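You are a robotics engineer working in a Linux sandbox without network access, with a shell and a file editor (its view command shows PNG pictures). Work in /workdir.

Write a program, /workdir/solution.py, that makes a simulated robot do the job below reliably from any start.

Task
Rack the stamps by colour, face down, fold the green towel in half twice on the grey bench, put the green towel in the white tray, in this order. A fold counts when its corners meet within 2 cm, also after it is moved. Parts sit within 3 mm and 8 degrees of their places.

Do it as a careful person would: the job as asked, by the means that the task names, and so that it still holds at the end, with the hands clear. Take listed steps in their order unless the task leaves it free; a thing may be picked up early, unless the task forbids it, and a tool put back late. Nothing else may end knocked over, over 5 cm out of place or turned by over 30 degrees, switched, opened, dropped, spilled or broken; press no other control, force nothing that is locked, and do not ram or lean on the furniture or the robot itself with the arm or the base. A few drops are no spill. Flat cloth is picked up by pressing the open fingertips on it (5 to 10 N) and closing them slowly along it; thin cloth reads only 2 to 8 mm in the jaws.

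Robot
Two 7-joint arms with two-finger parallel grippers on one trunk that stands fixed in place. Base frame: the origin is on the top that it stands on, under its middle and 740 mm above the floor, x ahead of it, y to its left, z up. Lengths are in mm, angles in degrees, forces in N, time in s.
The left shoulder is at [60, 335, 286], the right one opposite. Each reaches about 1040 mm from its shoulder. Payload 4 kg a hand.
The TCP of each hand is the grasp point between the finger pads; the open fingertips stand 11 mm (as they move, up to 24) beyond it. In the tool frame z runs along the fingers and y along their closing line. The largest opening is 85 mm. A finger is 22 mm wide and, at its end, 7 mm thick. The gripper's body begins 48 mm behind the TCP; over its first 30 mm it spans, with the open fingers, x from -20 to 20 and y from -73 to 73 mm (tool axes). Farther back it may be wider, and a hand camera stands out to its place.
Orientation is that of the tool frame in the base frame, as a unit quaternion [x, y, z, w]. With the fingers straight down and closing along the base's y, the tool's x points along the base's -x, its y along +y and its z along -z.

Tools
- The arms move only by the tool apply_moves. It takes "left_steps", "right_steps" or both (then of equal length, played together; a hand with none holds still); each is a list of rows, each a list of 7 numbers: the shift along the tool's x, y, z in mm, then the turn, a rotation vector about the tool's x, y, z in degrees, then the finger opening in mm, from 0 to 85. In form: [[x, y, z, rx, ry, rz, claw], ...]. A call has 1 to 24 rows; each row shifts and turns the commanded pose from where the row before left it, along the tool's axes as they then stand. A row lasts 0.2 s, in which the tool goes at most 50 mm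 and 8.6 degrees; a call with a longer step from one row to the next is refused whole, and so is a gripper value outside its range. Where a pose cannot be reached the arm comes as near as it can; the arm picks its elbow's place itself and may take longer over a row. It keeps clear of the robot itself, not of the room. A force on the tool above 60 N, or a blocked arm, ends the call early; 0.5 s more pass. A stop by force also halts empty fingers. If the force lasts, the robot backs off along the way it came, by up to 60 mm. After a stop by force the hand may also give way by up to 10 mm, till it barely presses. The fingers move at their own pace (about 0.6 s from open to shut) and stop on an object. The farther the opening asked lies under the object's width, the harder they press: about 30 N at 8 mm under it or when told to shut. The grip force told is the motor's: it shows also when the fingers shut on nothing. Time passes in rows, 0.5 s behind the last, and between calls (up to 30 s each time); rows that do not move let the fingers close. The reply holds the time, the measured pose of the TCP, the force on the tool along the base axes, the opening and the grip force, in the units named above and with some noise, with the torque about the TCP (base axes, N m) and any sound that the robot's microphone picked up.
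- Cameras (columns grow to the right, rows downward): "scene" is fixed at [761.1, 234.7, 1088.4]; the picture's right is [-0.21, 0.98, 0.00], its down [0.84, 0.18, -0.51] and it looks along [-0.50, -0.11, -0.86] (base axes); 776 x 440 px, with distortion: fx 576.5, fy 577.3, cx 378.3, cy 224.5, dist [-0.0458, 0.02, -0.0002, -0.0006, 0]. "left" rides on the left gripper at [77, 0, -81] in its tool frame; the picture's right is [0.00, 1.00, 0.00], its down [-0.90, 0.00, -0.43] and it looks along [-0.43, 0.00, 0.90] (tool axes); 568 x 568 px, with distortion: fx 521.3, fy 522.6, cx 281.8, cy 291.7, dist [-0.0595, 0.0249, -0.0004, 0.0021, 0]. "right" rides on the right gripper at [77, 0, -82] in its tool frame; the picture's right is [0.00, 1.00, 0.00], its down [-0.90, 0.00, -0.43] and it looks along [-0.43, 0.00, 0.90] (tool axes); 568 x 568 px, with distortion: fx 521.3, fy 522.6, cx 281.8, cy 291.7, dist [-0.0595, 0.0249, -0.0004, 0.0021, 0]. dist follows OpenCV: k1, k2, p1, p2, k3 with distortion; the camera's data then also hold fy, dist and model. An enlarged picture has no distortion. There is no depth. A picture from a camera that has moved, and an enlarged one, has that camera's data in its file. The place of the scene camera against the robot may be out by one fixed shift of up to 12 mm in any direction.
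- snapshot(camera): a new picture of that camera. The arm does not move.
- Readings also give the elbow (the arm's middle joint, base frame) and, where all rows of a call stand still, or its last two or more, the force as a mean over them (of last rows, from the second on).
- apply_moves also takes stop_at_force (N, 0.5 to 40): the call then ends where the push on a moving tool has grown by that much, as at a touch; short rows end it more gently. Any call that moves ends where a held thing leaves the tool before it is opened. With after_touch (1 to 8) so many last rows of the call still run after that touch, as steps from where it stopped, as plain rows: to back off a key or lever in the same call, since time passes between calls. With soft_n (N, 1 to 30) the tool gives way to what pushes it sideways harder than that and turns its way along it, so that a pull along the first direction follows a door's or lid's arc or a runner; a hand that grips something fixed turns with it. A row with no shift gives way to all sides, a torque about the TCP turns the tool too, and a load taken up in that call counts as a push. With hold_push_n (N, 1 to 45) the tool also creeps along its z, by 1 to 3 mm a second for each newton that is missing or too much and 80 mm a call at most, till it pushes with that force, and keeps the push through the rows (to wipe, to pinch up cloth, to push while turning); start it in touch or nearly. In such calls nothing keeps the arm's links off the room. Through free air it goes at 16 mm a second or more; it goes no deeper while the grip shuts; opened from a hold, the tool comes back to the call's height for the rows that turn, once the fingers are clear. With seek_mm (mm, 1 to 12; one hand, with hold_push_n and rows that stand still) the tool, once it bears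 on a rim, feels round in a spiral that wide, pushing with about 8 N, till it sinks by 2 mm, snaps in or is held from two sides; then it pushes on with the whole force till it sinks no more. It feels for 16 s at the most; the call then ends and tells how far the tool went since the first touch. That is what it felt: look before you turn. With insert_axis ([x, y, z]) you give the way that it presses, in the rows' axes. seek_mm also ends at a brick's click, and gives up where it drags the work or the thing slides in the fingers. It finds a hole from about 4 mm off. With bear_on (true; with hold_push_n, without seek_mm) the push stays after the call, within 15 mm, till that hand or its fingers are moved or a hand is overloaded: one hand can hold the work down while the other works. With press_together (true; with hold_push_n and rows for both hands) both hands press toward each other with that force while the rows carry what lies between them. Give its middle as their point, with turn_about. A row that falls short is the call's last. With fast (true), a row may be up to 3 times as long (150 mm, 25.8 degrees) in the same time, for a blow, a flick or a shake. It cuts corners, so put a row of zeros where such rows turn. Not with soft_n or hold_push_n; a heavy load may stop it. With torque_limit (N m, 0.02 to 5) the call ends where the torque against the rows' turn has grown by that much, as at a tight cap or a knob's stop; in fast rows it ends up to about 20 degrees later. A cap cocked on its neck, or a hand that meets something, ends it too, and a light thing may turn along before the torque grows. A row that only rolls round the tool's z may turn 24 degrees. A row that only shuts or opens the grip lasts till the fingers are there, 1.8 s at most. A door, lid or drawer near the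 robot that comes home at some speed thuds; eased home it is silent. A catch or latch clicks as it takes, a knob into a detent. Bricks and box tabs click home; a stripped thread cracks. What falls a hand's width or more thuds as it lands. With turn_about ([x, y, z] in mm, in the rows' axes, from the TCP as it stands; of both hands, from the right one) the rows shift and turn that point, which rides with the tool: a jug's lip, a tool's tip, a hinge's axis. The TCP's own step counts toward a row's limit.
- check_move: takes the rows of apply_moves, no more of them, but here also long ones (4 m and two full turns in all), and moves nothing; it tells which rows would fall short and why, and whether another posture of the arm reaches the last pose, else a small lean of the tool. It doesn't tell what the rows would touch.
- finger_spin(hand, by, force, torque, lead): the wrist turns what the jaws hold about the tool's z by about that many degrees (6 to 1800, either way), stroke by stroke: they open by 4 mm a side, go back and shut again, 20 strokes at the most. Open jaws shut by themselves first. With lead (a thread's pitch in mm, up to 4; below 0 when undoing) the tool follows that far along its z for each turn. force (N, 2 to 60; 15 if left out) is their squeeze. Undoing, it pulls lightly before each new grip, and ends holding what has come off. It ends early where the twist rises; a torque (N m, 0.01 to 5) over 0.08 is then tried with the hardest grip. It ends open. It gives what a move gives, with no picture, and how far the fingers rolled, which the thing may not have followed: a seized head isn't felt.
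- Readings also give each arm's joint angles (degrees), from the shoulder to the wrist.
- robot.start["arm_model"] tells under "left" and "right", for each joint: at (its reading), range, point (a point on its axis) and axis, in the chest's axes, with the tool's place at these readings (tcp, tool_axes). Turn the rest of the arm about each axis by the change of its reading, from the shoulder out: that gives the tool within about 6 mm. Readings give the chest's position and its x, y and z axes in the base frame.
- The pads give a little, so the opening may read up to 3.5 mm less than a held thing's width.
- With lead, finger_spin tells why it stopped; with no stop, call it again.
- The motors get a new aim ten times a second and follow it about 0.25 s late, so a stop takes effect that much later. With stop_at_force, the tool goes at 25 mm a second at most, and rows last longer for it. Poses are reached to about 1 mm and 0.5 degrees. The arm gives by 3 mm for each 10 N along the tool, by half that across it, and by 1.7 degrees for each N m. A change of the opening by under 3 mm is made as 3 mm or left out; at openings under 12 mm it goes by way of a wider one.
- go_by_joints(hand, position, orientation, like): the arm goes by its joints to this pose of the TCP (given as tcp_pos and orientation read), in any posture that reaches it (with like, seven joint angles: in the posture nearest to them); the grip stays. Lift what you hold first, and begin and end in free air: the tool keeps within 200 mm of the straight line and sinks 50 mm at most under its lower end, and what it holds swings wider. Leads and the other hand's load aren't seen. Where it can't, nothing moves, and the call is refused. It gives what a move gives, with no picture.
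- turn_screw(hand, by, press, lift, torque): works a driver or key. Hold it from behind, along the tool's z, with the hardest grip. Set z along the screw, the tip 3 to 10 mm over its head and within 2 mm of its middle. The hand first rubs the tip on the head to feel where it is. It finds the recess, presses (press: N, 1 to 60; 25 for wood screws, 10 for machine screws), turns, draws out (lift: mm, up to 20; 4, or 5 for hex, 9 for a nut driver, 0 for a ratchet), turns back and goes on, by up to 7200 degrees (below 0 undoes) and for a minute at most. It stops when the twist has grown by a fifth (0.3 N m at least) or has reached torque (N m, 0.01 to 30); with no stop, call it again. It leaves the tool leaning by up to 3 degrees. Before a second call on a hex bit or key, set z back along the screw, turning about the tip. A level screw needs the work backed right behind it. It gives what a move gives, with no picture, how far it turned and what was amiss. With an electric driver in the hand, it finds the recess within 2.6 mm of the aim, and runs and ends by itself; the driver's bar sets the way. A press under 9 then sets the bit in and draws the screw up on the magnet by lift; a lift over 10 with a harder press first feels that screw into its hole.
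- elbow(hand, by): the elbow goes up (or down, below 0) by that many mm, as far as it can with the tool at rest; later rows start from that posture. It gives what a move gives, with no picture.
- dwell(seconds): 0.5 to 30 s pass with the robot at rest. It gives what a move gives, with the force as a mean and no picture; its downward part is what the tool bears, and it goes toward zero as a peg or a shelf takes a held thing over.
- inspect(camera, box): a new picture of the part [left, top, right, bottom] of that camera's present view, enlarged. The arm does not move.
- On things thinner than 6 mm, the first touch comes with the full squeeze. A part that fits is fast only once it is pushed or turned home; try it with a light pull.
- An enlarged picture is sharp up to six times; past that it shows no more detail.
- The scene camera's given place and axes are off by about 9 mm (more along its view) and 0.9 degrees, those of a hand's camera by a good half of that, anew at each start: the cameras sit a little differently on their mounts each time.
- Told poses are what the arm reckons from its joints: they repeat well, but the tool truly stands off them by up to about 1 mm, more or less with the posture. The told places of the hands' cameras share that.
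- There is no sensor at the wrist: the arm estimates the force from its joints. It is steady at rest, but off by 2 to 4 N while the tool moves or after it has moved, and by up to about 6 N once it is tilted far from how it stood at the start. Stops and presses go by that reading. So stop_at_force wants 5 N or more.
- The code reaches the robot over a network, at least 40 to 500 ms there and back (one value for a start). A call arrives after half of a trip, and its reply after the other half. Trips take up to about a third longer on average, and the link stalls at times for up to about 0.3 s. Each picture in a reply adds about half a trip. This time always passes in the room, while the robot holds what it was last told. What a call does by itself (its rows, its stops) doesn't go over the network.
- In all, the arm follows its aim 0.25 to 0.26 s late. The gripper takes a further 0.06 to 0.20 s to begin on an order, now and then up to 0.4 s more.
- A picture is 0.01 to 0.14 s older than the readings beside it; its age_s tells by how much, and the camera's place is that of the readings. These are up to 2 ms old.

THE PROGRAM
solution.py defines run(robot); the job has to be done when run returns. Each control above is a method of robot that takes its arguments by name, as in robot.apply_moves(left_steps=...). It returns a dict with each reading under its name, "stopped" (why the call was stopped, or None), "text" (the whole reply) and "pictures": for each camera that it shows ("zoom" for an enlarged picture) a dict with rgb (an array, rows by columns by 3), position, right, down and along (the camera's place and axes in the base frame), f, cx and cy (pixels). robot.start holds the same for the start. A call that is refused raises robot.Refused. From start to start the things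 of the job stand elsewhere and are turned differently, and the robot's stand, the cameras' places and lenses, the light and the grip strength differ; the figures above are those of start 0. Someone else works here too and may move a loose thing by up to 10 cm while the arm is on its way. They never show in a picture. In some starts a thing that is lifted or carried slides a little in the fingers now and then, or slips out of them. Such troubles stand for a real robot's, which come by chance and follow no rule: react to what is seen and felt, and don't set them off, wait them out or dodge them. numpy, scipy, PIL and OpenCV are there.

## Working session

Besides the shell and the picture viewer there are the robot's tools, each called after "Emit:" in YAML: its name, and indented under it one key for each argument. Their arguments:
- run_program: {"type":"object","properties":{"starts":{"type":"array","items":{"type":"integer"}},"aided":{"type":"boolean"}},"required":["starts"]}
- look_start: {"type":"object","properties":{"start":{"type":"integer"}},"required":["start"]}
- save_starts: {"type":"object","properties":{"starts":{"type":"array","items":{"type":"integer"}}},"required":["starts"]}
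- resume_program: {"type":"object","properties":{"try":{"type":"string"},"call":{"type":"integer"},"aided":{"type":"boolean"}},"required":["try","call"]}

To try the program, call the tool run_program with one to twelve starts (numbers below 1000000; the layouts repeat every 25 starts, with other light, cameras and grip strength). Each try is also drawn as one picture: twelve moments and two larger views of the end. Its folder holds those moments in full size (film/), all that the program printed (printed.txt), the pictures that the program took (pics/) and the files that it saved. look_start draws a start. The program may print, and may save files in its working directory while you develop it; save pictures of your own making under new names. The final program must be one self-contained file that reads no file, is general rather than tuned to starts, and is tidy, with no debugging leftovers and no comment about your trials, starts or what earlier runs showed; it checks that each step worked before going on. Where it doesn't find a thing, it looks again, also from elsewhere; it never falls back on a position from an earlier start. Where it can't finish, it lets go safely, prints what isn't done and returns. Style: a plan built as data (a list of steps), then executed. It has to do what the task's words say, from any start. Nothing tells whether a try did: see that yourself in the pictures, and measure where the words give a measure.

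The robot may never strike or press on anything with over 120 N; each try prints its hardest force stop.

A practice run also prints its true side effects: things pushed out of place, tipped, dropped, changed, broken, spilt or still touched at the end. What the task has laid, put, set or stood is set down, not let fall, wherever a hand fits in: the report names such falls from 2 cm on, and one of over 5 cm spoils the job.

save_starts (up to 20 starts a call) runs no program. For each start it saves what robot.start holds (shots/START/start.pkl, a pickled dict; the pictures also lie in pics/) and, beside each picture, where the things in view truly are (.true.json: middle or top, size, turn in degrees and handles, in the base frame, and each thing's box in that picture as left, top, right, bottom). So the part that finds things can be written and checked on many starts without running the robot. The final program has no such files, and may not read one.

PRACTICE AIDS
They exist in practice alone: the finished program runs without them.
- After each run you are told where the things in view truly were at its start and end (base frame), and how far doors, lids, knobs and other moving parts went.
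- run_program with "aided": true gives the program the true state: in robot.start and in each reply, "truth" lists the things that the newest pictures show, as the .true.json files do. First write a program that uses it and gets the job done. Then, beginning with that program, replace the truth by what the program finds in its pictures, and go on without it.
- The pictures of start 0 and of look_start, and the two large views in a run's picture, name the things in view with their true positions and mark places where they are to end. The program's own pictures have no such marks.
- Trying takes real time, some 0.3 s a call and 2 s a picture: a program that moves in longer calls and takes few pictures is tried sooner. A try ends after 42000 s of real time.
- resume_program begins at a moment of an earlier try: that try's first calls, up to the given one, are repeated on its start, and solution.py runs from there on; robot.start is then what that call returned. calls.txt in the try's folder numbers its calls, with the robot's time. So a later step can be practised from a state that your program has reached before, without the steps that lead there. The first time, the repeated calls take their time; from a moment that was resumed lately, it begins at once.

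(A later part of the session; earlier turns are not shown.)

View /workdir/view/a.png

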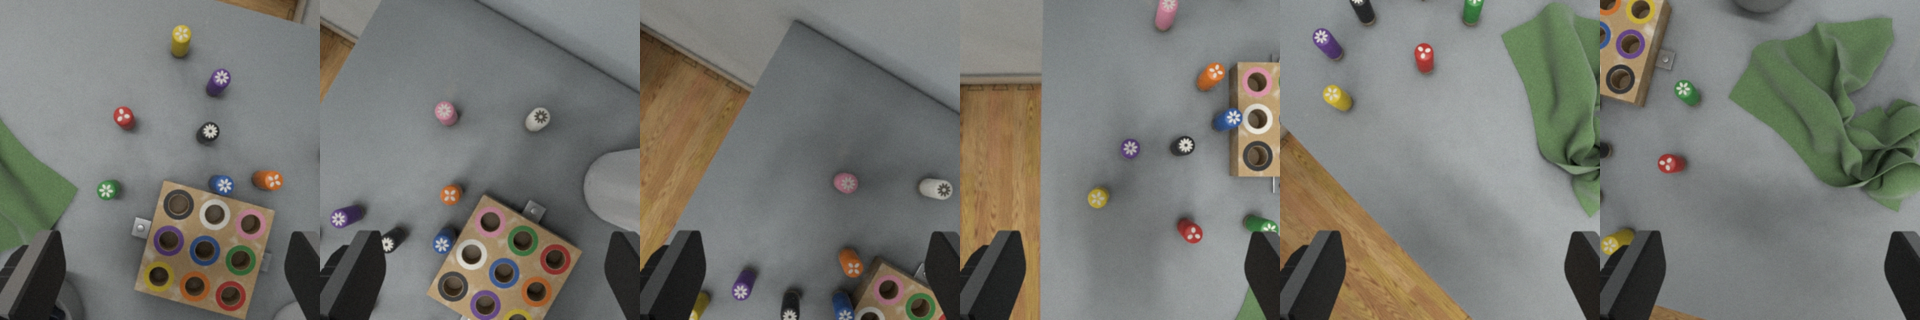

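```bash
cd /workdir && wc -l src/*.py && cat src/00_head.py src/05_motion.py
```

```text
   59 src/00_head.py
  249 src/05_motion.py
  108 src/10_vision.py
  100 src/20_stampvision.py
  212 src/30_stamps.py
   81 src/40_towelvision.py
  357 src/50_towel.py
   51 src/90_plan.py
 1217 total
"""Racks the stamps by colour, folds the towel in half twice and lays it in the tray."""
import itertools
from collections import namedtuple

import cv2
import numpy as np
from scipy import ndimage, optimize
from scipy.spatial.transform import Rotation

# The robot (mm, degrees).
HANDS = ("left", "right")
SIDE = {"left": 1, "right": -1}
SHOULDER = {hand: np.array([60.0, 330.0 * SIDE[hand], 286.0]) for hand in HANDS}
UPPER_ARM, FOREARM, WRIST = 420.8, 314.4, 309.5
CAMERA_AT = np.array([77.0, 0.0, -81.0])
CAMERA_LEAN = 25.5
FINGERS_DOWN = Rotation.from_quat([0, 1, 0, 0])
RESTING_PLACE = {"left": (440, 560, 180), "right": (520, -210, 180)}
WIDE = 85.0
UP = np.array([0.0, 0.0, 1.0])

# The fixed bench, which has a wall along its right edge, and the sizes of the parts.
BENCH_LOW, BENCH_HIGH = np.array([-245.0, -445.0]), np.array([445.0, 745.0])
STAMP_RADIUS, STAMP_HEIGHT = 11.0, 50.0
RACK_HEIGHT, RACK_PITCH, RING_RADIUS, RING_MIDDLE = 30.0, 44.0, 18.0, 15.3
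HOLE_DEPTH = 22.0
TOWEL_WIDTH, TOWEL_LENGTH = 286.0, 390.0
TRAY_SIZE, TRAY_HEIGHT, TRAY_FLOOR = np.array([280.0, 230.0]), 30.0, 4.0

Pose = namedtuple("Pose", "position rotation")


class Trouble(Exception):
    """A step did not work as it should."""


def unit(v):
    v = np.asarray(v, float)
    return v / np.maximum(np.linalg.norm(v, axis=-1, keepdims=True), 1e-9)


def length(v):
    return np.linalg.norm(v, axis=-1)


def at_height(place, z):
    return np.array([place[0], place[1], z], float)


def heading(v):
    return float(np.degrees(np.arctan2(v[1], v[0])))


def towards(degrees):
    return np.array([np.cos(np.radians(degrees)), np.sin(np.radians(degrees)), 0.0])


def wrapped(degrees):
    return (degrees + 180) % 360 - 180
# ---------------------------------------------------------------- arms

def attitude(yaw, pitch=0.0, roll=0.0):
    """Fingers down, leaning by pitch so that the wrist lies towards yaw; the camera is opposite."""
    return Rotation.from_euler("ZYX", [yaw, pitch, roll], degrees=True) * FINGERS_DOWN


def angles_of(rotation):
    """A hand's yaw, and its leans about the base's x and y."""
    return (rotation * FINGERS_DOWN.inv()).as_euler("zxy", degrees=True)


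def tips_at(place, yaw, lean=(0.0, 0.0), opening=0.0):
    """The pose with the middle of the fingertips at a place; the wrist leans towards x and y by lean."""
    rotation = Rotation.from_euler("YX", [lean[0], -lean[1]], degrees=True) * attitude(yaw)
    return Pose(np.asarray(place, float) - rotation.apply(UP * tip_reach(opening)), rotation)


def looking_at(point, distance, yaw, pitch=CAMERA_LEAN, roll=0.0):
    """The pose from which the hand's camera has the point in the middle of its picture."""
    rotation = attitude(yaw, pitch, roll)
    sight = np.array([-np.sin(np.radians(CAMERA_LEAN)), 0, np.cos(np.radians(CAMERA_LEAN))])
    return Pose(np.asarray(point, float) - rotation.apply(CAMERA_AT + distance * sight), rotation)


def posture(hand, pose):
    """The joint angles that reach a pose with the elbow up."""
    wrist = pose.position - pose.rotation.apply(WRIST * UP) - SHOULDER[hand]
    bend = np.arccos(np.clip((wrist @ wrist - UPPER_ARM ** 2 - FOREARM ** 2) / (2 * UPPER_ARM * FOREARM), -1, 1))
    lean = (np.arctan2(length(wrist[:2]), wrist[2])
            - np.arctan2(FOREARM * np.sin(bend), UPPER_ARM + FOREARM * np.cos(bend)))
    forearm = Rotation.from_euler("ZY", [np.radians(heading(wrist)), lean + bend])
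    rest = (forearm.inv() * pose.rotation * Rotation.from_rotvec(np.pi * UP)).as_euler("ZYZ", degrees=True)
    if abs(rest[0]) > 100:
        rest = [wrapped(rest[0] + 180), -rest[1], wrapped(rest[2] + 180)]
    side = SIDE[hand]
    return np.array([-side * heading(wrist), np.degrees(lean), 0.0, np.degrees(bend),
                     side * rest[0], rest[1], side * rest[2]])


def ease(hand, pose):
    """How many degrees a pose leaves before a joint's end or an awkward posture."""
    q = posture(hand, pose)
    return min(q[1], q[3] - 20, 143 - q[3], 100 - abs(q[4]), q[5] - 8, 115 - q[5], 165 - abs(q[6]))


def turn_between(hand, start, goal, last_joint=None):
    """The change of yaw and leans between two poses, the way round that the last joint allows."""
    turn = wrapped(angles_of(goal.rotation) - angles_of(start.rotation))
    before, after = posture(hand, start), posture(hand, goal)
    if last_joint is not None:
        before[6] = last_joint + wrapped(before[6] - last_joint)
    expected = -SIDE[hand] * (after - before)[[0, 6]].sum()
    turn[0] += 360 * round((expected - turn[0]) / 360)
    return turn


def between(start, goal, turn, part):
    return Pose(start.position + part * (goal.position - start.position),
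                Rotation.from_euler("zxy", angles_of(start.rotation) + part * turn, degrees=True) * FINGERS_DOWN)


def roomy(hand, pose):
    """The pose, moved away from the shoulder where the upper arm would stand upright and the elbow swing."""
    q = posture(hand, pose)
    return Pose(pose.position + 6 * max(0, 12 - q[1]) * towards(-SIDE[hand] * q[0]), pose.rotation)


def tip_reach(opening):
    """How far the fingertips stand beyond the TCP: they advance as they shut."""
    return float(np.interp(opening, [0, 20, 40, 60, 85], [24.0, 23.6, 22.0, 18.5, 11.0]))


def hand_spheres(opening):
    """Spheres (x, y, z, radius in the tool frame) that fill the fingers, and the rest of the hand."""
    tip, half = tip_reach(opening), opening / 2
    fingers = [(x, side * (half + r), tip - back, r) for side in (-1, 1) for x in (-7, 0, 7)
               for back, r in ((3.5, 3.5), (12, 4.5), (22, 5.5), (32, 7))]
    rest = [(0, side * y, z, r) for side in (-1, 1)
            for y, z, r in ((half + 14, tip - 50, 16), (half / 2 + 34, -60, 22))]
    rest += [(0, 0, -80, 36), (0, 0, -120, 42), (84, 0, -94, 24), (-50, 0, -100, 24), (0, 0, -WRIST, 66)]
    rest += [(60, y, -165, 26) for y in (-30, 0, 30)] + [(0, 0, z, 46) for z in (-170, -215, -260)]
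    return np.array(fingers, float), np.array(rest, float)


def fixed_posts(hand):
    """The pole and the other arm's base, as upright cylinders (x, y, radius, height)."""
    x, y = SHOULDER[hand][:2]
    return [(0, 0, 62, 170), (0, 0, 25, 1500), (x, -y, 48, 230), (x, -y, 64, 760)]


def clearance(pose, opening, posts):
    """The least gap between the hand and the wall or upright cylinders."""
    posts, gaps = np.array(posts, float), []
    for spheres, spare in zip(hand_spheres(opening), (0, 4)):
        points = pose.position + pose.rotation.apply(spheres[:, :3])
        beside = length(points[:, None, :2] - posts[:, :2]) - posts[:, 2]
        above = points[:, None, 2] - posts[:, 3]
        apart = np.where((beside > 0) & (above > 0), np.hypot(beside, above), np.maximum(beside, above))
        apart = np.minimum(apart.min(1), points[:, 1] - BENCH_LOW[1])
        gaps.append((apart - spheres[:, 3]).min() - spare)
    return min(gaps)


class Arms:
    """Moves the hands through poses given in the base frame, and takes the pictures."""

    def __init__(self, robot):
        self.robot = robot
        self.reading = robot.start
        self.grip = {hand: WIDE for hand in HANDS}
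        self.mount = {camera: np.zeros(6) for camera in (*HANDS, "scene")}
        self.grey = {}

    def pose(self, hand):
        return Pose(np.array(self.reading[hand + "_tcp_pos"], float),
                    Rotation.from_quat(self.reading[hand + "_orientation"]))

    def tips(self, hand):
        pose = self.pose(hand)
        return pose.position + pose.rotation.apply(UP * tip_reach(self.opening(hand)))

    def opening(self, hand):
        return self.reading[hand + "_grip_width"]

    def force(self, hand):
        return np.array(self.reading[hand + "_wrist_force"], float)

    def shifted(self, hand, shift):
        pose = self.pose(hand)
        return Pose(pose.position + shift, pose.rotation)

    def look(self, camera):
        fingers = (self.pose(camera), self.opening(camera)) if camera in HANDS else None
        return View(self.robot.snapshot(camera=camera)["pictures"][camera], self.mount[camera], fingers)

    def follow(self, paths, grips=None, **options):
        """Plays one pose (and opening) a row for each hand given; tells why it stopped, if it did."""
        rows = {}
        for hand, path in paths.items():
            openings = np.broadcast_to((grips or {}).get(hand, self.grip[hand]), len(path))
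            rows[hand] = [np.r_[a.rotation.inv().apply(b.position - a.position),
                                (a.rotation.inv() * b.rotation).as_rotvec(degrees=True), opening].tolist()
                          for a, b, opening in zip([self.pose(hand), *path], path, openings)]
            self.grip[hand] = float(openings[-1])
        for first in range(0, len(next(iter(rows.values()))), 24):
            steps = {hand + "_steps": rows[hand][first:first + 24] for hand in rows}
            self.reading = self.robot.apply_moves(**steps, **options)
            if self.reading["stopped"]:
                break
        return self.reading["stopped"]

    def turn_to(self, hand, goal):
        return turn_between(hand, self.pose(hand), goal, self.reading[hand + "_joint angles"][6])

    def push(self, goals, step=40.0, grips=None, **options):
        """Goes straight from goal to goal (a pose or a list of them for each hand), at most step mm a row.

        grips gives one opening for a hand, or one for each goal. Tells why it stopped, if it did."""
        ways = {hand: [goal] if isinstance(goal, Pose) else list(goal) for hand, goal in goals.items()}
        paths, counts = {hand: [] for hand in ways}, []
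        for ends in zip(*ways.values()):
            legs = [(path[-1], end, turn_between(hand, path[-1], end)) if path
                    else (self.pose(hand), end, self.turn_to(hand, end))
                    for (hand, path), end in zip(paths.items(), ends)]
            counts.append(1 + int(max(max(length(b.position - a.position) / step, length(turn) / 6.5)
                                      for a, b, turn in legs)))
            for path, leg in zip(paths.values(), legs):
                path += [between(*leg, part) for part in np.linspace(0, 1, counts[-1] + 1)[1:]]
        openings = {hand: np.repeat(np.broadcast_to(grip, len(counts)), counts) for hand, grip in (grips or {}).items()}
        watch(self, paths)  #dev
        return self.follow(paths, openings, **options)

    def move(self, goals, step=40.0, grips=None):
        """Goes straight to the goals through free air."""
        stopped = self.push(goals, step, grips)
        if stopped:
            raise Trouble(stopped)
        for hand, goal in goals.items():
            goal = goal if isinstance(goal, Pose) else goal[-1]
            if self.miss(hand, goal) > 15:
                log(self.pose(hand).position, self.reading[hand + "_joint angles"], self.reading["text"].split("chest axes")[1][60:])
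                raise Trouble(f"the {hand} hand did not get to {goal.position.round()}")

    def raise_elbow(self, hand):
        """Brings an elbow that has drifted sideways back to the top."""
        if abs(self.reading[hand + "_joint angles"][2]) > 35:
            self.reading = self.robot.elbow(hand=hand, by=150)
            log("elbow", hand, self.reading[hand + "_joint angles"][:3])

    def travel(self, hand, goal, opening=WIDE, step=45.0):
        """Goes to a pose over the things on the bench; next to the wall or a post, the hand turns out in the open."""
        self.raise_elbow(hand)
        start, turn = self.pose(hand), self.turn_to(hand, goal)
        way = [roomy(hand, between(start, goal, turn, part)) for part in (0.25, 0.5, 0.75)] + [goal]
        gaps = [clearance(between(start, goal, turn, part), opening, fixed_posts(hand))
                for part in np.linspace(0, 1, 20)]
        if min(gaps) < min(25, gaps[0] - 1, gaps[-1] - 1):
            middle = np.clip((start.position + goal.position) / 2, (280, -180, 0), (450, 330, 0))
            middle[2] = max(start.position[2], goal.position[2]) + 10
            way = [roomy(hand, Pose(middle, pose.rotation)) for pose in (start, *way)] + [goal]
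        self.move({hand: way}, step, {hand: opening})

    def look_down(self, hand, point, distance):
        """A picture of a point from above, from the easy pose that takes the least turning."""
        def merit(pose):
            room = min(ease(hand, pose), clearance(pose, WIDE, fixed_posts(hand)) / 2, 15)
            return room - abs(self.turn_to(hand, pose)[0]) / 50 + length(angles_of(pose.rotation)[1:]) / 5

        poses = [looking_at(point, distance, yaw, pitch) for yaw in range(0, 360, 15) for pitch in (CAMERA_LEAN, 12)]
        self.travel(hand, max(poses, key=merit))
        return self.look(hand)

    def miss(self, hand, goal):
        """How far a hand stands from a pose, in mm or degrees."""
        pose = self.pose(hand)
        return max(length(pose.position - goal.position), np.degrees((pose.rotation.inv() * goal.rotation).magnitude()))

    def settle(self, hand, goal):
        """Goes to a pose close by and corrects what the motors leave over."""
        for _ in range(4):
            if self.miss(hand, goal) > 0.4:
                self.move({hand: goal}, 10)

    def set_grip(self, grips, rows=1):
        """Changes the openings evenly over so many rows, with the hands at rest."""
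        ramps = {hand: np.linspace(min(self.opening(hand), WIDE), grips[hand], rows + 1)[1:].clip(0, WIDE)
                 for hand in grips}
        self.follow({hand: [self.pose(hand)] * rows for hand in grips}, ramps)

    def swing(self, hand, goal):
        """Goes to a pose high in free air by the joints, ending with the elbow up."""
        self.reading = self.robot.go_by_joints(
            hand=hand, position=goal.position.tolist(), orientation=goal.rotation.as_quat().tolist(),
            like=posture(hand, goal).tolist())
        if self.reading["stopped"]:
            raise Trouble(self.reading["stopped"])

    def rest(self, hand):
        """Takes an empty hand up and out of the other's way, and sets its elbow right if it has wandered."""
        goal = tips_at(RESTING_PLACE[hand], 135 * SIDE[hand])
        if self.miss(hand, goal) > 15:
            height = self.tips(hand)[2]
            if height < 95:
                self.move({hand: self.shifted(hand, (110 - height) * UP)}, 25, {hand: max(self.grip[hand], 30)})
            self.travel(hand, goal)
        if np.abs(posture(hand, goal) - self.reading[hand + "_joint angles"]).max() > 60:
            log("re-swing", hand, self.reading[hand + "_joint angles"])
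            self.swing(hand, goal)
```

```bash
cd /workdir && cat src/10_vision.py src/20_stampvision.py
```

```text
# ---------------------------------------------------------------- pictures

class View:
    """A picture with its camera, corrected by that camera's mounting error."""

    def __init__(self, picture, mount=None, fingers=None):
        self.picture, self.fingers = picture, fingers
        self.rgb = np.asarray(picture["rgb"], np.float32)
        self.focal = np.array([picture["f"], picture.get("fy", picture["f"])], float)
        self.middle = np.array([picture["cx"], picture["cy"]], float) - 0.5
        self.lens = np.array(picture.get("dist", np.zeros(5)), float)
        self.remount(np.zeros(6) if mount is None else mount)

    def remount(self, mount):
        """mount: the camera's shift (mm) and turn (degrees) in its own axes."""
        told = np.array([self.picture[k] for k in ("right", "down", "along")], float).T
        self.origin = np.array(self.picture["position"], float) + told @ mount[:3]
        self.axes = told @ Rotation.from_rotvec(mount[3:6], degrees=True).as_matrix()

    def pixels(self, points):
        local = (np.asarray(points, float) - self.origin) @ self.axes
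        depth = np.maximum(local[..., 2], 1e-3)
        x, y = np.clip(local[..., 0] / depth, -2, 2), np.clip(local[..., 1] / depth, -2, 2)
        k1, k2, p1, p2, k3 = self.lens
        r2 = x * x + y * y
        gain = 1 + r2 * (k1 + r2 * (k2 + r2 * k3))
        bent = [x * gain + 2 * p1 * x * y + p2 * (r2 + 2 * x * x),
                y * gain + p1 * (r2 + 2 * y * y) + 2 * p2 * x * y]
        return np.stack(bent, -1) * self.focal + self.middle

    def rays(self, pixels):
        pixels = np.asarray(pixels, float)
        flat = ((pixels - self.middle) / self.focal).reshape(-1, 1, 2)
        flat = cv2.undistortPoints(flat, np.eye(3), self.lens).reshape(-1, 2)
        rays = np.c_[flat, np.ones(len(flat))] @ self.axes.T
        return unit(rays).reshape(pixels.shape[:-1] + (3,))

    def on_level(self, pixels, z):
        """Where the pixels' rays meet the level plane at height z."""
        rays = self.rays(pixels)
        return self.origin + rays * ((z - self.origin[2]) / np.minimum(rays[..., 2:], -1e-3))

    def shows(self, points, margin=0):
        at = self.pixels(points)
        size = np.array(self.rgb.shape[1::-1])
        return np.all((at >= margin) & (at <= size - 1 - margin), -1)

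    def sees(self, points):
        """Whether points lie in the picture, and not behind the fingers of the camera's own hand."""
        if self.fingers is None:
            return self.shows(points, 2)
        pose, opening = self.fingers
        axes = pose.rotation.as_matrix()
        eye, rays = (self.origin - pose.position) @ axes, (points - self.origin) @ axes
        passing = eye + rays * ((tip_reach(opening) - eye[2]) / np.maximum(rays[..., 2:], 1e-3))
        behind, aside = 15 - passing[..., 0], np.abs(passing[..., 1]) - opening / 2
        return self.shows(points, 2) & ~((behind > 0) & (aside > -3) & (aside < 12 + behind))

    def sample(self, points, image=None):
        """The values of the picture (or of an image like it) at a grid of points."""
        at = self.pixels(points).astype(np.float32)
        return cv2.remap(self.rgb if image is None else image, at[..., 0], at[..., 1],
                         cv2.INTER_LINEAR, borderMode=cv2.BORDER_REPLICATE)


class Grid:
    """A level raster over the bench; rows run along x, columns along y."""

    def __init__(self, low, high, z, cell):
        self.low, self.cell = np.array(low[:2], float), cell
        x, y = np.meshgrid(np.arange(low[0], high[0], cell), np.arange(low[1], high[1], cell), indexing="ij")
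        self.points = np.stack([x, y, np.full_like(x, z)], -1).astype(float)
        self.shape = x.shape

    def place(self, index):
        return self.low + self.cell * np.asarray(index, float)

    def index(self, place):
        return (np.asarray(place, float)[..., :2] - self.low) / self.cell


def circle_points(centre, radii, count=72):
    """Level circles round a point, as an array of angles by radii by 3."""
    angles = np.linspace(0, 2 * np.pi, count, endpoint=False)
    spokes = np.stack([np.cos(angles), np.sin(angles), 0 * angles], -1)
    return np.asarray(centre, float) + spokes[:, None] * np.asarray(radii, float)[None, :, None]


def fit_circle(view, centre, radius, reach=2.5):
    """Fits a level circle to the edge near the given one: centre, radius, share of the edge seen."""
    centre, share = np.array(centre, float), 0.0
    for span in (reach, 1.5):
        radii = radius + np.linspace(-span, span, 41)
        points = circle_points(centre, radii)
        change = np.linalg.norm(ndimage.gaussian_filter1d(view.sample(points), 2.5, axis=1, order=1), axis=2)
        weight = np.maximum(change - 0.6 * change.max(1, keepdims=True), 0) + 1e-9
        edge = (points[..., :2] * weight[..., None]).sum(1) / weight.sum(1)[:, None]
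        fit = optimize.least_squares(lambda c: np.linalg.norm(edge - c[:2], axis=1) - c[2],
                                     [*centre[:2], radius], loss="cauchy", f_scale=0.2)
        centre[:2], radius = fit.x[:2], fit.x[2]
        share = np.mean((np.abs(fit.fun) < 0.5) & view.shows(points[:, -1]))
    return centre, radius, share


def peaks(score, floor, spacing):
    """The local maxima of a score image above a floor, best first."""
    found = np.argwhere((score == ndimage.maximum_filter(score, int(spacing))) & (score > floor))
    return sorted(map(tuple, found), key=lambda at: -score[at])
# ---------------------------------------------------------------- finding the rack and the stamps

def bench_grey(view):
    """The colour in which a picture shows the bare bench."""
    grid = Grid(BENCH_LOW, BENCH_HIGH, 0, 5)
    colours = view.sample(grid.points)[view.shows(grid.points)]
    dull = colours[(np.ptp(colours, axis=1) < 0.3 * colours.max(1)) & (colours.mean(1) > 55)]
    return np.median(dull, 0) if len(dull) > 20 else np.full(3, 128.0)


def tint(colour, grey):
    """A colour against the bench's grey, in a space where shade counts for less than hue."""
    logs = np.log((np.asarray(colour, float) + 10) / (np.asarray(grey) + 10))
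    return logs - 0.6 * logs.mean(-1, keepdims=True)


def polar_kernel(radius, width, cell):
    """The weights of a ring-shaped filter, and the angle of each of its cells."""
    half = int((radius + 2 * width) / cell)
    x, y = np.mgrid[-half:half + 1, -half:half + 1] * cell
    weight = np.exp(-0.5 * ((np.hypot(x, y) - radius) / width) ** 2)
    return (weight / weight.sum()).astype(np.float32), np.arctan2(y, x).astype(np.float32)


def seen_grid(view, z, cell):
    """A raster at height z over as much of the bench as the picture shows."""
    coarse = Grid(BENCH_LOW, BENCH_HIGH + 20, z, 10).points
    seen = coarse[view.shows(coarse)]
    return Grid(seen.min(0), seen.max(0) + 10, z, cell)


def find_rings(view):
    """The centres of the coloured rings round the rack's holes."""
    grid = seen_grid(view, RACK_HEIGHT, 1.0)
    image = view.sample(grid.points)
    dx, dy = (ndimage.gaussian_filter(image, (1, 1, 0), order=order) for order in ((1, 0, 0), (0, 1, 0)))
    norm = (dx * dx + dy * dy).sum(2) + 20
    weight, angle = polar_kernel(RING_RADIUS, 0.7, grid.cell)
    roundness = (cv2.filter2D((dx * dx - dy * dy).sum(2) / norm, -1, weight * np.cos(2 * angle))
                 + cv2.filter2D(2 * (dx * dy).sum(2) / norm, -1, weight * np.sin(2 * angle)))
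    fits = [fit_circle(view, grid.points[at], RING_RADIUS) for at in peaks(roundness, 0.5, 25)[:16]]
    return np.array([centre for centre, radius, share in fits
                     if share > 0.8 and abs(radius - RING_RADIUS) < 1.2]).reshape(-1, 3)


def rosette(view, centre, petals):
    """The share of the contrast round a point that repeats so many times in a turn, and its depth."""
    values = view.sample(circle_points(centre, np.linspace(3.5, 7.5, 8), 96))
    power = (np.abs(np.fft.rfft(values, axis=0) / 96) ** 2).sum(2).mean(1)
    return (power[petals] + power[2 * petals]) / (power[2:].sum() + 2), np.sqrt(power[petals])


def find_stamp_tops(view, grid):
    """The stamps that stand on their faces, known by the flowers on their backs: (centre, colour)."""
    image = view.sample(grid.points)
    weight, angle = polar_kernel(6.2, 0.6, grid.cell)
    spread = (cv2.filter2D(image * image, -1, weight) - cv2.filter2D(image, -1, weight) ** 2).sum(2)
    counts = range(3, 13)
    kernels = [[weight * wave(n * angle) for wave in (np.cos, np.sin)] for n in counts]
    shares = np.array([sum((cv2.filter2D(image, -1, k - weight * k.sum()) ** 2).sum(2) for k in pair)
                       for pair in kernels]) * 2 / (spread + 40) * view.shows(grid.points, 8)
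    tops = []
    for at in peaks(shares.max(0), 0.25, 10 / grid.cell)[:40]:
        petals, start, z = counts[shares[(slice(None), *at)].argmax()], grid.points[at][:2], grid.points[at][2]
        fit = optimize.minimize(lambda xy: -rosette(view, at_height(xy, z), petals)[0], start, method="Nelder-Mead",
                                options=dict(xatol=0.02, fatol=1, initial_simplex=start + 0.3 * np.eye(3, 2)))
        centre = at_height(fit.x, z)
        share, depth = rosette(view, centre, petals)
        outline = circle_points(centre, [8.8, 12.5])
        rim, outside = view.sample(outline).transpose(1, 0, 2)
        colour = np.median(rim, 0)
        uneven = np.percentile(length(rim - colour), 75)
        if (share > 0.65 and uneven < 25 + depth and view.shows(outline).all()
                and np.percentile(length(outside - rim), 70) > max(15, 1.5 * uneven)):
            tops.append((centre, colour))
    return tops


def colour_name(shade):
    """The everyday name of a tint."""
    names = {"red": (0.5, -0.45, -0.5), "orange": (0.5, 0.0, -0.6), "yellow": (0.4, 0.3, -0.6),
             "green": (-0.3, 0.2, -0.3), "blue": (-0.5, -0.2, 0.2), "purple": (-0.1, -0.4, 0.1),
             "pink": (0.3, -0.1, 0.0), "white": (0.15, 0.15, 0.1), "black": (-0.4, -0.4, -0.4)}
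    return min(names, key=lambda name: length(shade - names[name]))


def calibrate(views, sightings, points, free):
    """The mounting error that makes a camera's sightings (view, point, pixel) agree, and the points.

    The points are found along with it where they are free."""
    def misfit(values):
        for view in views:
            view.remount(values[:6])
        places = values[6:].reshape(-1, 3) if free else points
        errors = [views[view].pixels(places[point]) - pixel for view, point, pixel in sightings]
        return np.r_[np.ravel(errors), values[:3] / 6, values[3:6] / 0.6]

    fit = optimize.least_squares(misfit, np.r_[np.zeros(6), points.ravel() if free else []], loss="soft_l1")
    misfit(fit.x)
    return fit.x[:6], fit.x[6:].reshape(-1, 3) if free else points
```

```bash
cd /workdir && cat src/30_stamps.py src/90_plan.py
```

```text
# ---------------------------------------------------------------- racking the stamps

STAMP_OPENING, STAMP_RELEASE = 36.0, 29.0
GRIP_DEPTH = 20.0
CARRY_HEIGHT = 80.0


def grip_on_top(top, yaw, pitch):
    """The pose in which the fingers reach GRIP_DEPTH down the sides of an upright stamp."""
    rotation = attitude(yaw, pitch)
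    lean = np.radians(abs(pitch))
    pad = np.asarray(top, float) + UP * (11 * (np.cos(lean) + np.sin(lean)) - GRIP_DEPTH)
    return Pose(pad - rotation.apply(UP * (tip_reach(2 * STAMP_RADIUS) - 11)), rotation)


class StampWork:
    """Puts each stamp into the hole of its colour. The left arm reaches all of them clear of the wall."""

    def __init__(self, arms):
        self.arms, self.hand = arms, "left"
        self.holes = np.zeros((0, 3))
        self.shades = np.zeros((0, 3))
        self.loose = {}
        self.racked = set()
        self.tops = np.zeros((0, 3))

    def name(self, stamp):
        return colour_name(self.shades[stamp]) + " stamp"

    def make_room(self):
        """Parks the right arm high up and brings the left one over the stamps."""
        self.arms.swing("right", Pose(np.array([610.0, -180.0, 615.0]), attitude(-75, 0, 50)))
        self.arms.swing("left", looking_at([300, -80, STAMP_HEIGHT], 330, 75))

    def view_from(self, pose, opening=WIDE):
        self.arms.travel(self.hand, pose, opening)
        return self.arms.look(self.hand)

    def overview(self, distance=330):
        """Pictures from above of the stretch of bench beside the wall."""
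        for x, y in ((220, -100), (220, -265), (340, -290), (340, -110), (340, 70), (240, 70)):
            yield self.arms.look_down(self.hand, [x, y, STAMP_HEIGHT], distance)

    def find_rack(self):
        """Finds the holes and their colours, and from views of them the camera's mounting error."""
        self.make_room()
        for view in itertools.chain(self.overview(), self.overview(260)):
            rings = find_rings(view)
            if len(rings) >= 3:
                break
        else:
            raise Trouble("the rack is not to be seen")
        for distance in (330, 270):
            view = self.view_from(looking_at((rings.min(0) + rings.max(0)) / 2, distance, 90, 20))
            rings = find_rings(view)
            if len(rings) < 3:
                raise Trouble("the rack is not to be seen from above")
        views = [view] + [self.view_from(looking_at(rings.mean(0), 215, yaw, pitch))
                          for yaw, pitch in ((30, 10), (90, 0), (150, 10), (220, -5))]
        for _ in range(2):
            sightings = [(number, length(rings - ring).argmin(), view.pixels(ring))
                         for number, view in enumerate(views) for ring in find_rings(view)
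                         if length(rings - ring).min() < 20]
            mount, rings = calibrate(views, sightings, rings, free=True)
        if np.abs(rings[:, 2] - RACK_HEIGHT).max() > 3:
            raise Trouble("the views of the rack do not agree")
        self.arms.mount[self.hand], self.holes = mount, rings
        self.arms.grey[self.hand] = bench_grey(views[0])
        self.shades = np.median([[tint(np.median(view.sample(circle_points(ring, [RING_MIDDLE]))[:, 0], 0), grey)
                                  for ring in rings] for view, grey in zip(views, map(bench_grey, views))], 0)
        log("mount", mount, "holes", rings.mean(0), [self.name(i) for i in range(len(rings))])

    def top_height(self):
        return STAMP_HEIGHT + self.holes[:, 2].mean() - RACK_HEIGHT

    def sight(self, view, grid=None):
        """The stamps that a picture shows upright on the bench, as (centre, tint)."""
        grey = bench_grey(view)
        return [(centre, tint(colour, grey))
                for centre, colour in find_stamp_tops(view, grid or seen_grid(view, self.top_height(), 0.5))
                if length(self.holes[:, :2] - centre[:2]).min() > 20]

    def survey(self, distance=330):
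        """Finds the loose stamps and pairs them with the empty holes by colour."""
        groups = []
        for view in self.overview(distance):
            for centre, shade in self.sight(view):
                group = next((group for group in groups if length(group[0][:3] - centre) < 5), None)
                if group is None:
                    groups.append(group := [])
                group.append(np.r_[centre, shade])
        found = np.array([np.median(group, 0) for group in groups]).reshape(-1, 6)
        wanted = [stamp for stamp in range(len(self.holes)) if stamp not in self.racked]
        unlike = np.minimum(length(found[:, None, 3:] - self.shades[wanted]), 0.6)
        self.loose = {wanted[j]: found[i, :3] for i, j in zip(*optimize.linear_sum_assignment(unlike ** 2))
                      if unlike[i, j] < 0.6}
        log("survey", [len(g) for g in groups], {self.name(k): v[:2] for k, v in self.loose.items()})

    def posts(self, without):
        others = [(*top[:2], STAMP_RADIUS, STAMP_HEIGHT) for stamp, top in self.loose.items() if stamp != without]
        racked = [(*self.holes[stamp][:2], STAMP_RADIUS, STAMP_HEIGHT + 8) for stamp in self.racked]
        return fixed_posts(self.hand) + others + racked

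    def merit(self, pose, opening, posts):
        """How roomy and easy a pose and the way straight up from it are."""
        raised = Pose(pose.position + CARRY_HEIGHT * UP, pose.rotation)
        gap = min(clearance(pose, opening, posts), clearance(raised, opening, posts))
        return min(gap, 10) + min(gap, 3) * 4 + min(min(ease(self.hand, pose), ease(self.hand, raised)), 10)

    def choose_grip(self, stamp):
        """The pitch of the hand, and its yaw at the stamp and at the hole, that leave it most room."""
        posts, choices = self.posts(stamp), []
        seat = at_height(self.holes[stamp], STAMP_HEIGHT)
        for pitch in (0, 10, -10, 20, -20, 30, -30):
            def best(top, opening):
                return max((self.merit(grip_on_top(top, yaw, pitch), opening, posts) - abs(yaw - 135) / 200, yaw)
                           for yaw in range(-30, 270, 15))
            (take, take_yaw), (put, put_yaw) = best(self.loose[stamp], STAMP_OPENING), best(seat, STAMP_RELEASE)
            choices.append((take + put - abs(pitch) / 10, pitch, take_yaw, put_yaw))
        log("grip", max(choices))
        return max(choices)[1:]

    def near(self, view, top, reach):
        """The centre of the stamp's back that a picture shows within reach of a place."""
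        tops = find_stamp_tops(view, Grid(top[:2] - reach - 10, top[:2] + reach + 10, top[2], 0.4))
        return min((centre for centre, _ in tops), key=lambda centre: length(centre - top), default=None)

    def take(self, stamp):
        """Picks a stamp up; gives the yaw for the hole, and the stamp's back in the tool frame."""
        arms, hand = self.arms, self.hand
        pitch, yaw, put_yaw = self.choose_grip(stamp)
        view = self.view_from(grip_on_top(self.loose[stamp] + CARRY_HEIGHT * UP, yaw, pitch), STAMP_OPENING + 14)
        top = self.near(view, self.loose[stamp], 5)
        if top is None:
            raise Trouble("gone")
        log("seen", top - self.loose[stamp])
        arms.move({hand: grip_on_top(top + (GRIP_DEPTH + 6) * UP, yaw, pitch)}, 20, {hand: STAMP_OPENING})
        if arms.push({hand: grip_on_top(top, yaw, pitch)}, 5, stop_at_force=8):
            raise Trouble("the fingers met something beside the " + self.name(stamp))
        arms.set_grip({hand: 0}, 3)
        gripped = arms.pose(hand)
        if abs(arms.opening(hand) - 2 * STAMP_RADIUS) > 4:
            raise Trouble("the fingers missed the " + self.name(stamp))
        log("gripped", arms.opening(hand), arms.force(hand), gripped.rotation.inv().apply(top - gripped.position), angles_of(gripped.rotation))
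        arms.move({hand: arms.shifted(hand, CARRY_HEIGHT * UP)}, 20)
        upright = Rotation.from_euler("z", put_yaw - yaw, degrees=True) * gripped.rotation
        return upright, gripped.rotation.inv().apply(top - gripped.position)

    def rack(self, stamp):
        arms, hand = self.arms, self.hand
        log("==", self.name(stamp))
        upright, back = self.take(stamp)

        def over_hole(height):
            return Pose(self.holes[stamp] + (STAMP_HEIGHT + height) * UP - upright.apply(back), upright)

        arms.travel(hand, over_hole(CARRY_HEIGHT - RACK_HEIGHT), 0, 25)
        arms.move({hand: over_hole(15)}, 15)
        arms.push({hand: over_hole(3)}, 4, stop_at_force=7)
        arms.settle(hand, over_hole(3))
        log("over", arms.pose(hand).position - over_hole(0).position, angles_of(arms.pose(hand).rotation), arms.force(hand))
        stop = arms.push({hand: over_hole(-RACK_HEIGHT)}, 2.5, stop_at_force=7)
        log("down", arms.pose(hand).position - over_hole(0).position, arms.force(hand), stop)
        if arms.pose(hand).position[2] > over_hole(-15).position[2]:
            arms.follow({hand: [arms.pose(hand)] * 2}, hold_push_n=10, seek_mm=3, insert_axis=upright.inv().apply(-UP).tolist())
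            log("seek", arms.pose(hand).position - over_hole(0).position, arms.force(hand), arms.reading["text"][:300])
        arms.set_grip({hand: STAMP_RELEASE})
        arms.move({hand: over_hole(CARRY_HEIGHT - RACK_HEIGHT)}, 20)
        del self.loose[stamp]
        self.racked.add(stamp)

    def rack_all(self):
        self.survey()
        for stamp in sorted(self.loose, key=lambda stamp: length(self.loose[stamp] - self.holes.mean(0))):
            self.rack(stamp)

    def rack_grid(self):
        """A raster through the backs of the racked stamps."""
        return Grid(self.holes.min(0) - 35, self.holes.max(0) + 35, self.holes[:, 2].mean() + STAMP_HEIGHT - HOLE_DEPTH, 0.5)

    def check_rack(self):
        """Makes sure that each hole has a stamp in it, back up."""
        tops = {}
        for distance, yaw, pitch in ((270, 90, 20), (220, 120, 15), (240, 60, 15)):
            view = self.view_from(looking_at(self.holes.mean(0), distance, yaw, pitch))
            for centre, _ in find_stamp_tops(view, self.rack_grid()):
                apart = length(self.holes[:, :2] - centre[:2])
                if apart.min() < 4:
                    tops.setdefault(apart.argmin(), centre)
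            if len(tops) == len(self.holes):
                break
        self.racked, self.tops = set(tops), np.array(list(tops.values()))
        missing = [self.name(stamp) for stamp in range(len(self.holes)) if stamp not in tops]
        if missing:
            raise Trouble("not in the rack: " + ", ".join(missing))

    def hand_over(self):
        """Brings the right hand in, and finds its camera's mounting error from the racked stamps."""
        arms, middle = self.arms, self.tops.mean(0)
        arms.rest("left")
        arms.swing("right", looking_at(middle + (90, 0, 0), 330, 0, 35, -12))
        views = []
        for station in ((300, 0, 35, -12), (175, 0, 25, -20), (175, -30, 45, -15)):
            arms.move({"right": looking_at(middle, *station)})
            views.append(arms.look("right"))
        sightings = [(number, length(self.tops - centre).argmin(), view.pixels(centre))
                     for number, view in enumerate(views) for centre, _ in find_stamp_tops(view, self.rack_grid())]
        if len(sightings) < 2 * len(self.tops):
            raise Trouble("the right hand's camera does not see the racked stamps")
        arms.mount["right"], _ = calibrate(views, sightings, self.tops, free=False)
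        arms.grey["right"] = bench_grey(views[0])
        arms.rest("right")
# ---------------------------------------------------------------- the plan

# After trouble in a step, its recovery runs and the plan goes on from so many steps back.
Step = namedtuple("Step", "aim action recovery back tries")


def make_plan(arms):
    stamps, towel = StampWork(arms), TowelWork(arms)
    return [
        Step("find the rack", stamps.find_rack, lambda: None, 0, 3),
        Step("rack the stamps by colour, face down", stamps.rack_all, lambda: None, 0, 8),
        Step("check the rack", stamps.check_rack, lambda: None, 1, 4),
        Step("find the bench's front edge", towel.find_edge, lambda: None, 0, 3),
        Step("bring in the right hand", stamps.hand_over, lambda: None, 0, 3),
        Step("draw the towel out by a corner", towel.draw_out, towel.let_go, 0, 4),
        Step("take the towel by a short side", towel.take_short_side, towel.let_go, 1, 2),
        Step("spread the towel", towel.spread, towel.let_go, 2, 2),
        Step("take the towel's flat side", towel.take_hem, towel.let_go, 3, 2),
        Step("fold the towel in half", towel.fold_once, towel.let_go, 4, 1),
        Step("fold the towel in half again", towel.fold_twice, towel.let_go, 5, 1),
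        Step("put the towel in the tray", towel.put_in_tray, towel.let_go, 6, 1),
    ]


def execute(plan, troubles, at=0):
    """Works through a plan; gives the steps that are not done."""
    failures = [0] * len(plan)
    while at < len(plan):
        step = plan[at]
        mark(at, plan)  #dev
        try:
            step.action()
            at += 1
        except troubles as trouble:
            print(f"{step.aim}: {trouble}")
            log("TROUBLE", step.aim, trouble)
            try:
                step.recovery()
            except troubles as further:
                print(f"while letting go: {further}")
                log("TROUBLE2", further)
            failures[at] += 1
            if failures[at] >= step.tries:
                break
            at -= step.back
    return plan[at:]


def run(robot):
    for step in execute(make_plan(Arms(robot)), (Trouble, robot.Refused)):
        print("not done:", step.aim)
```

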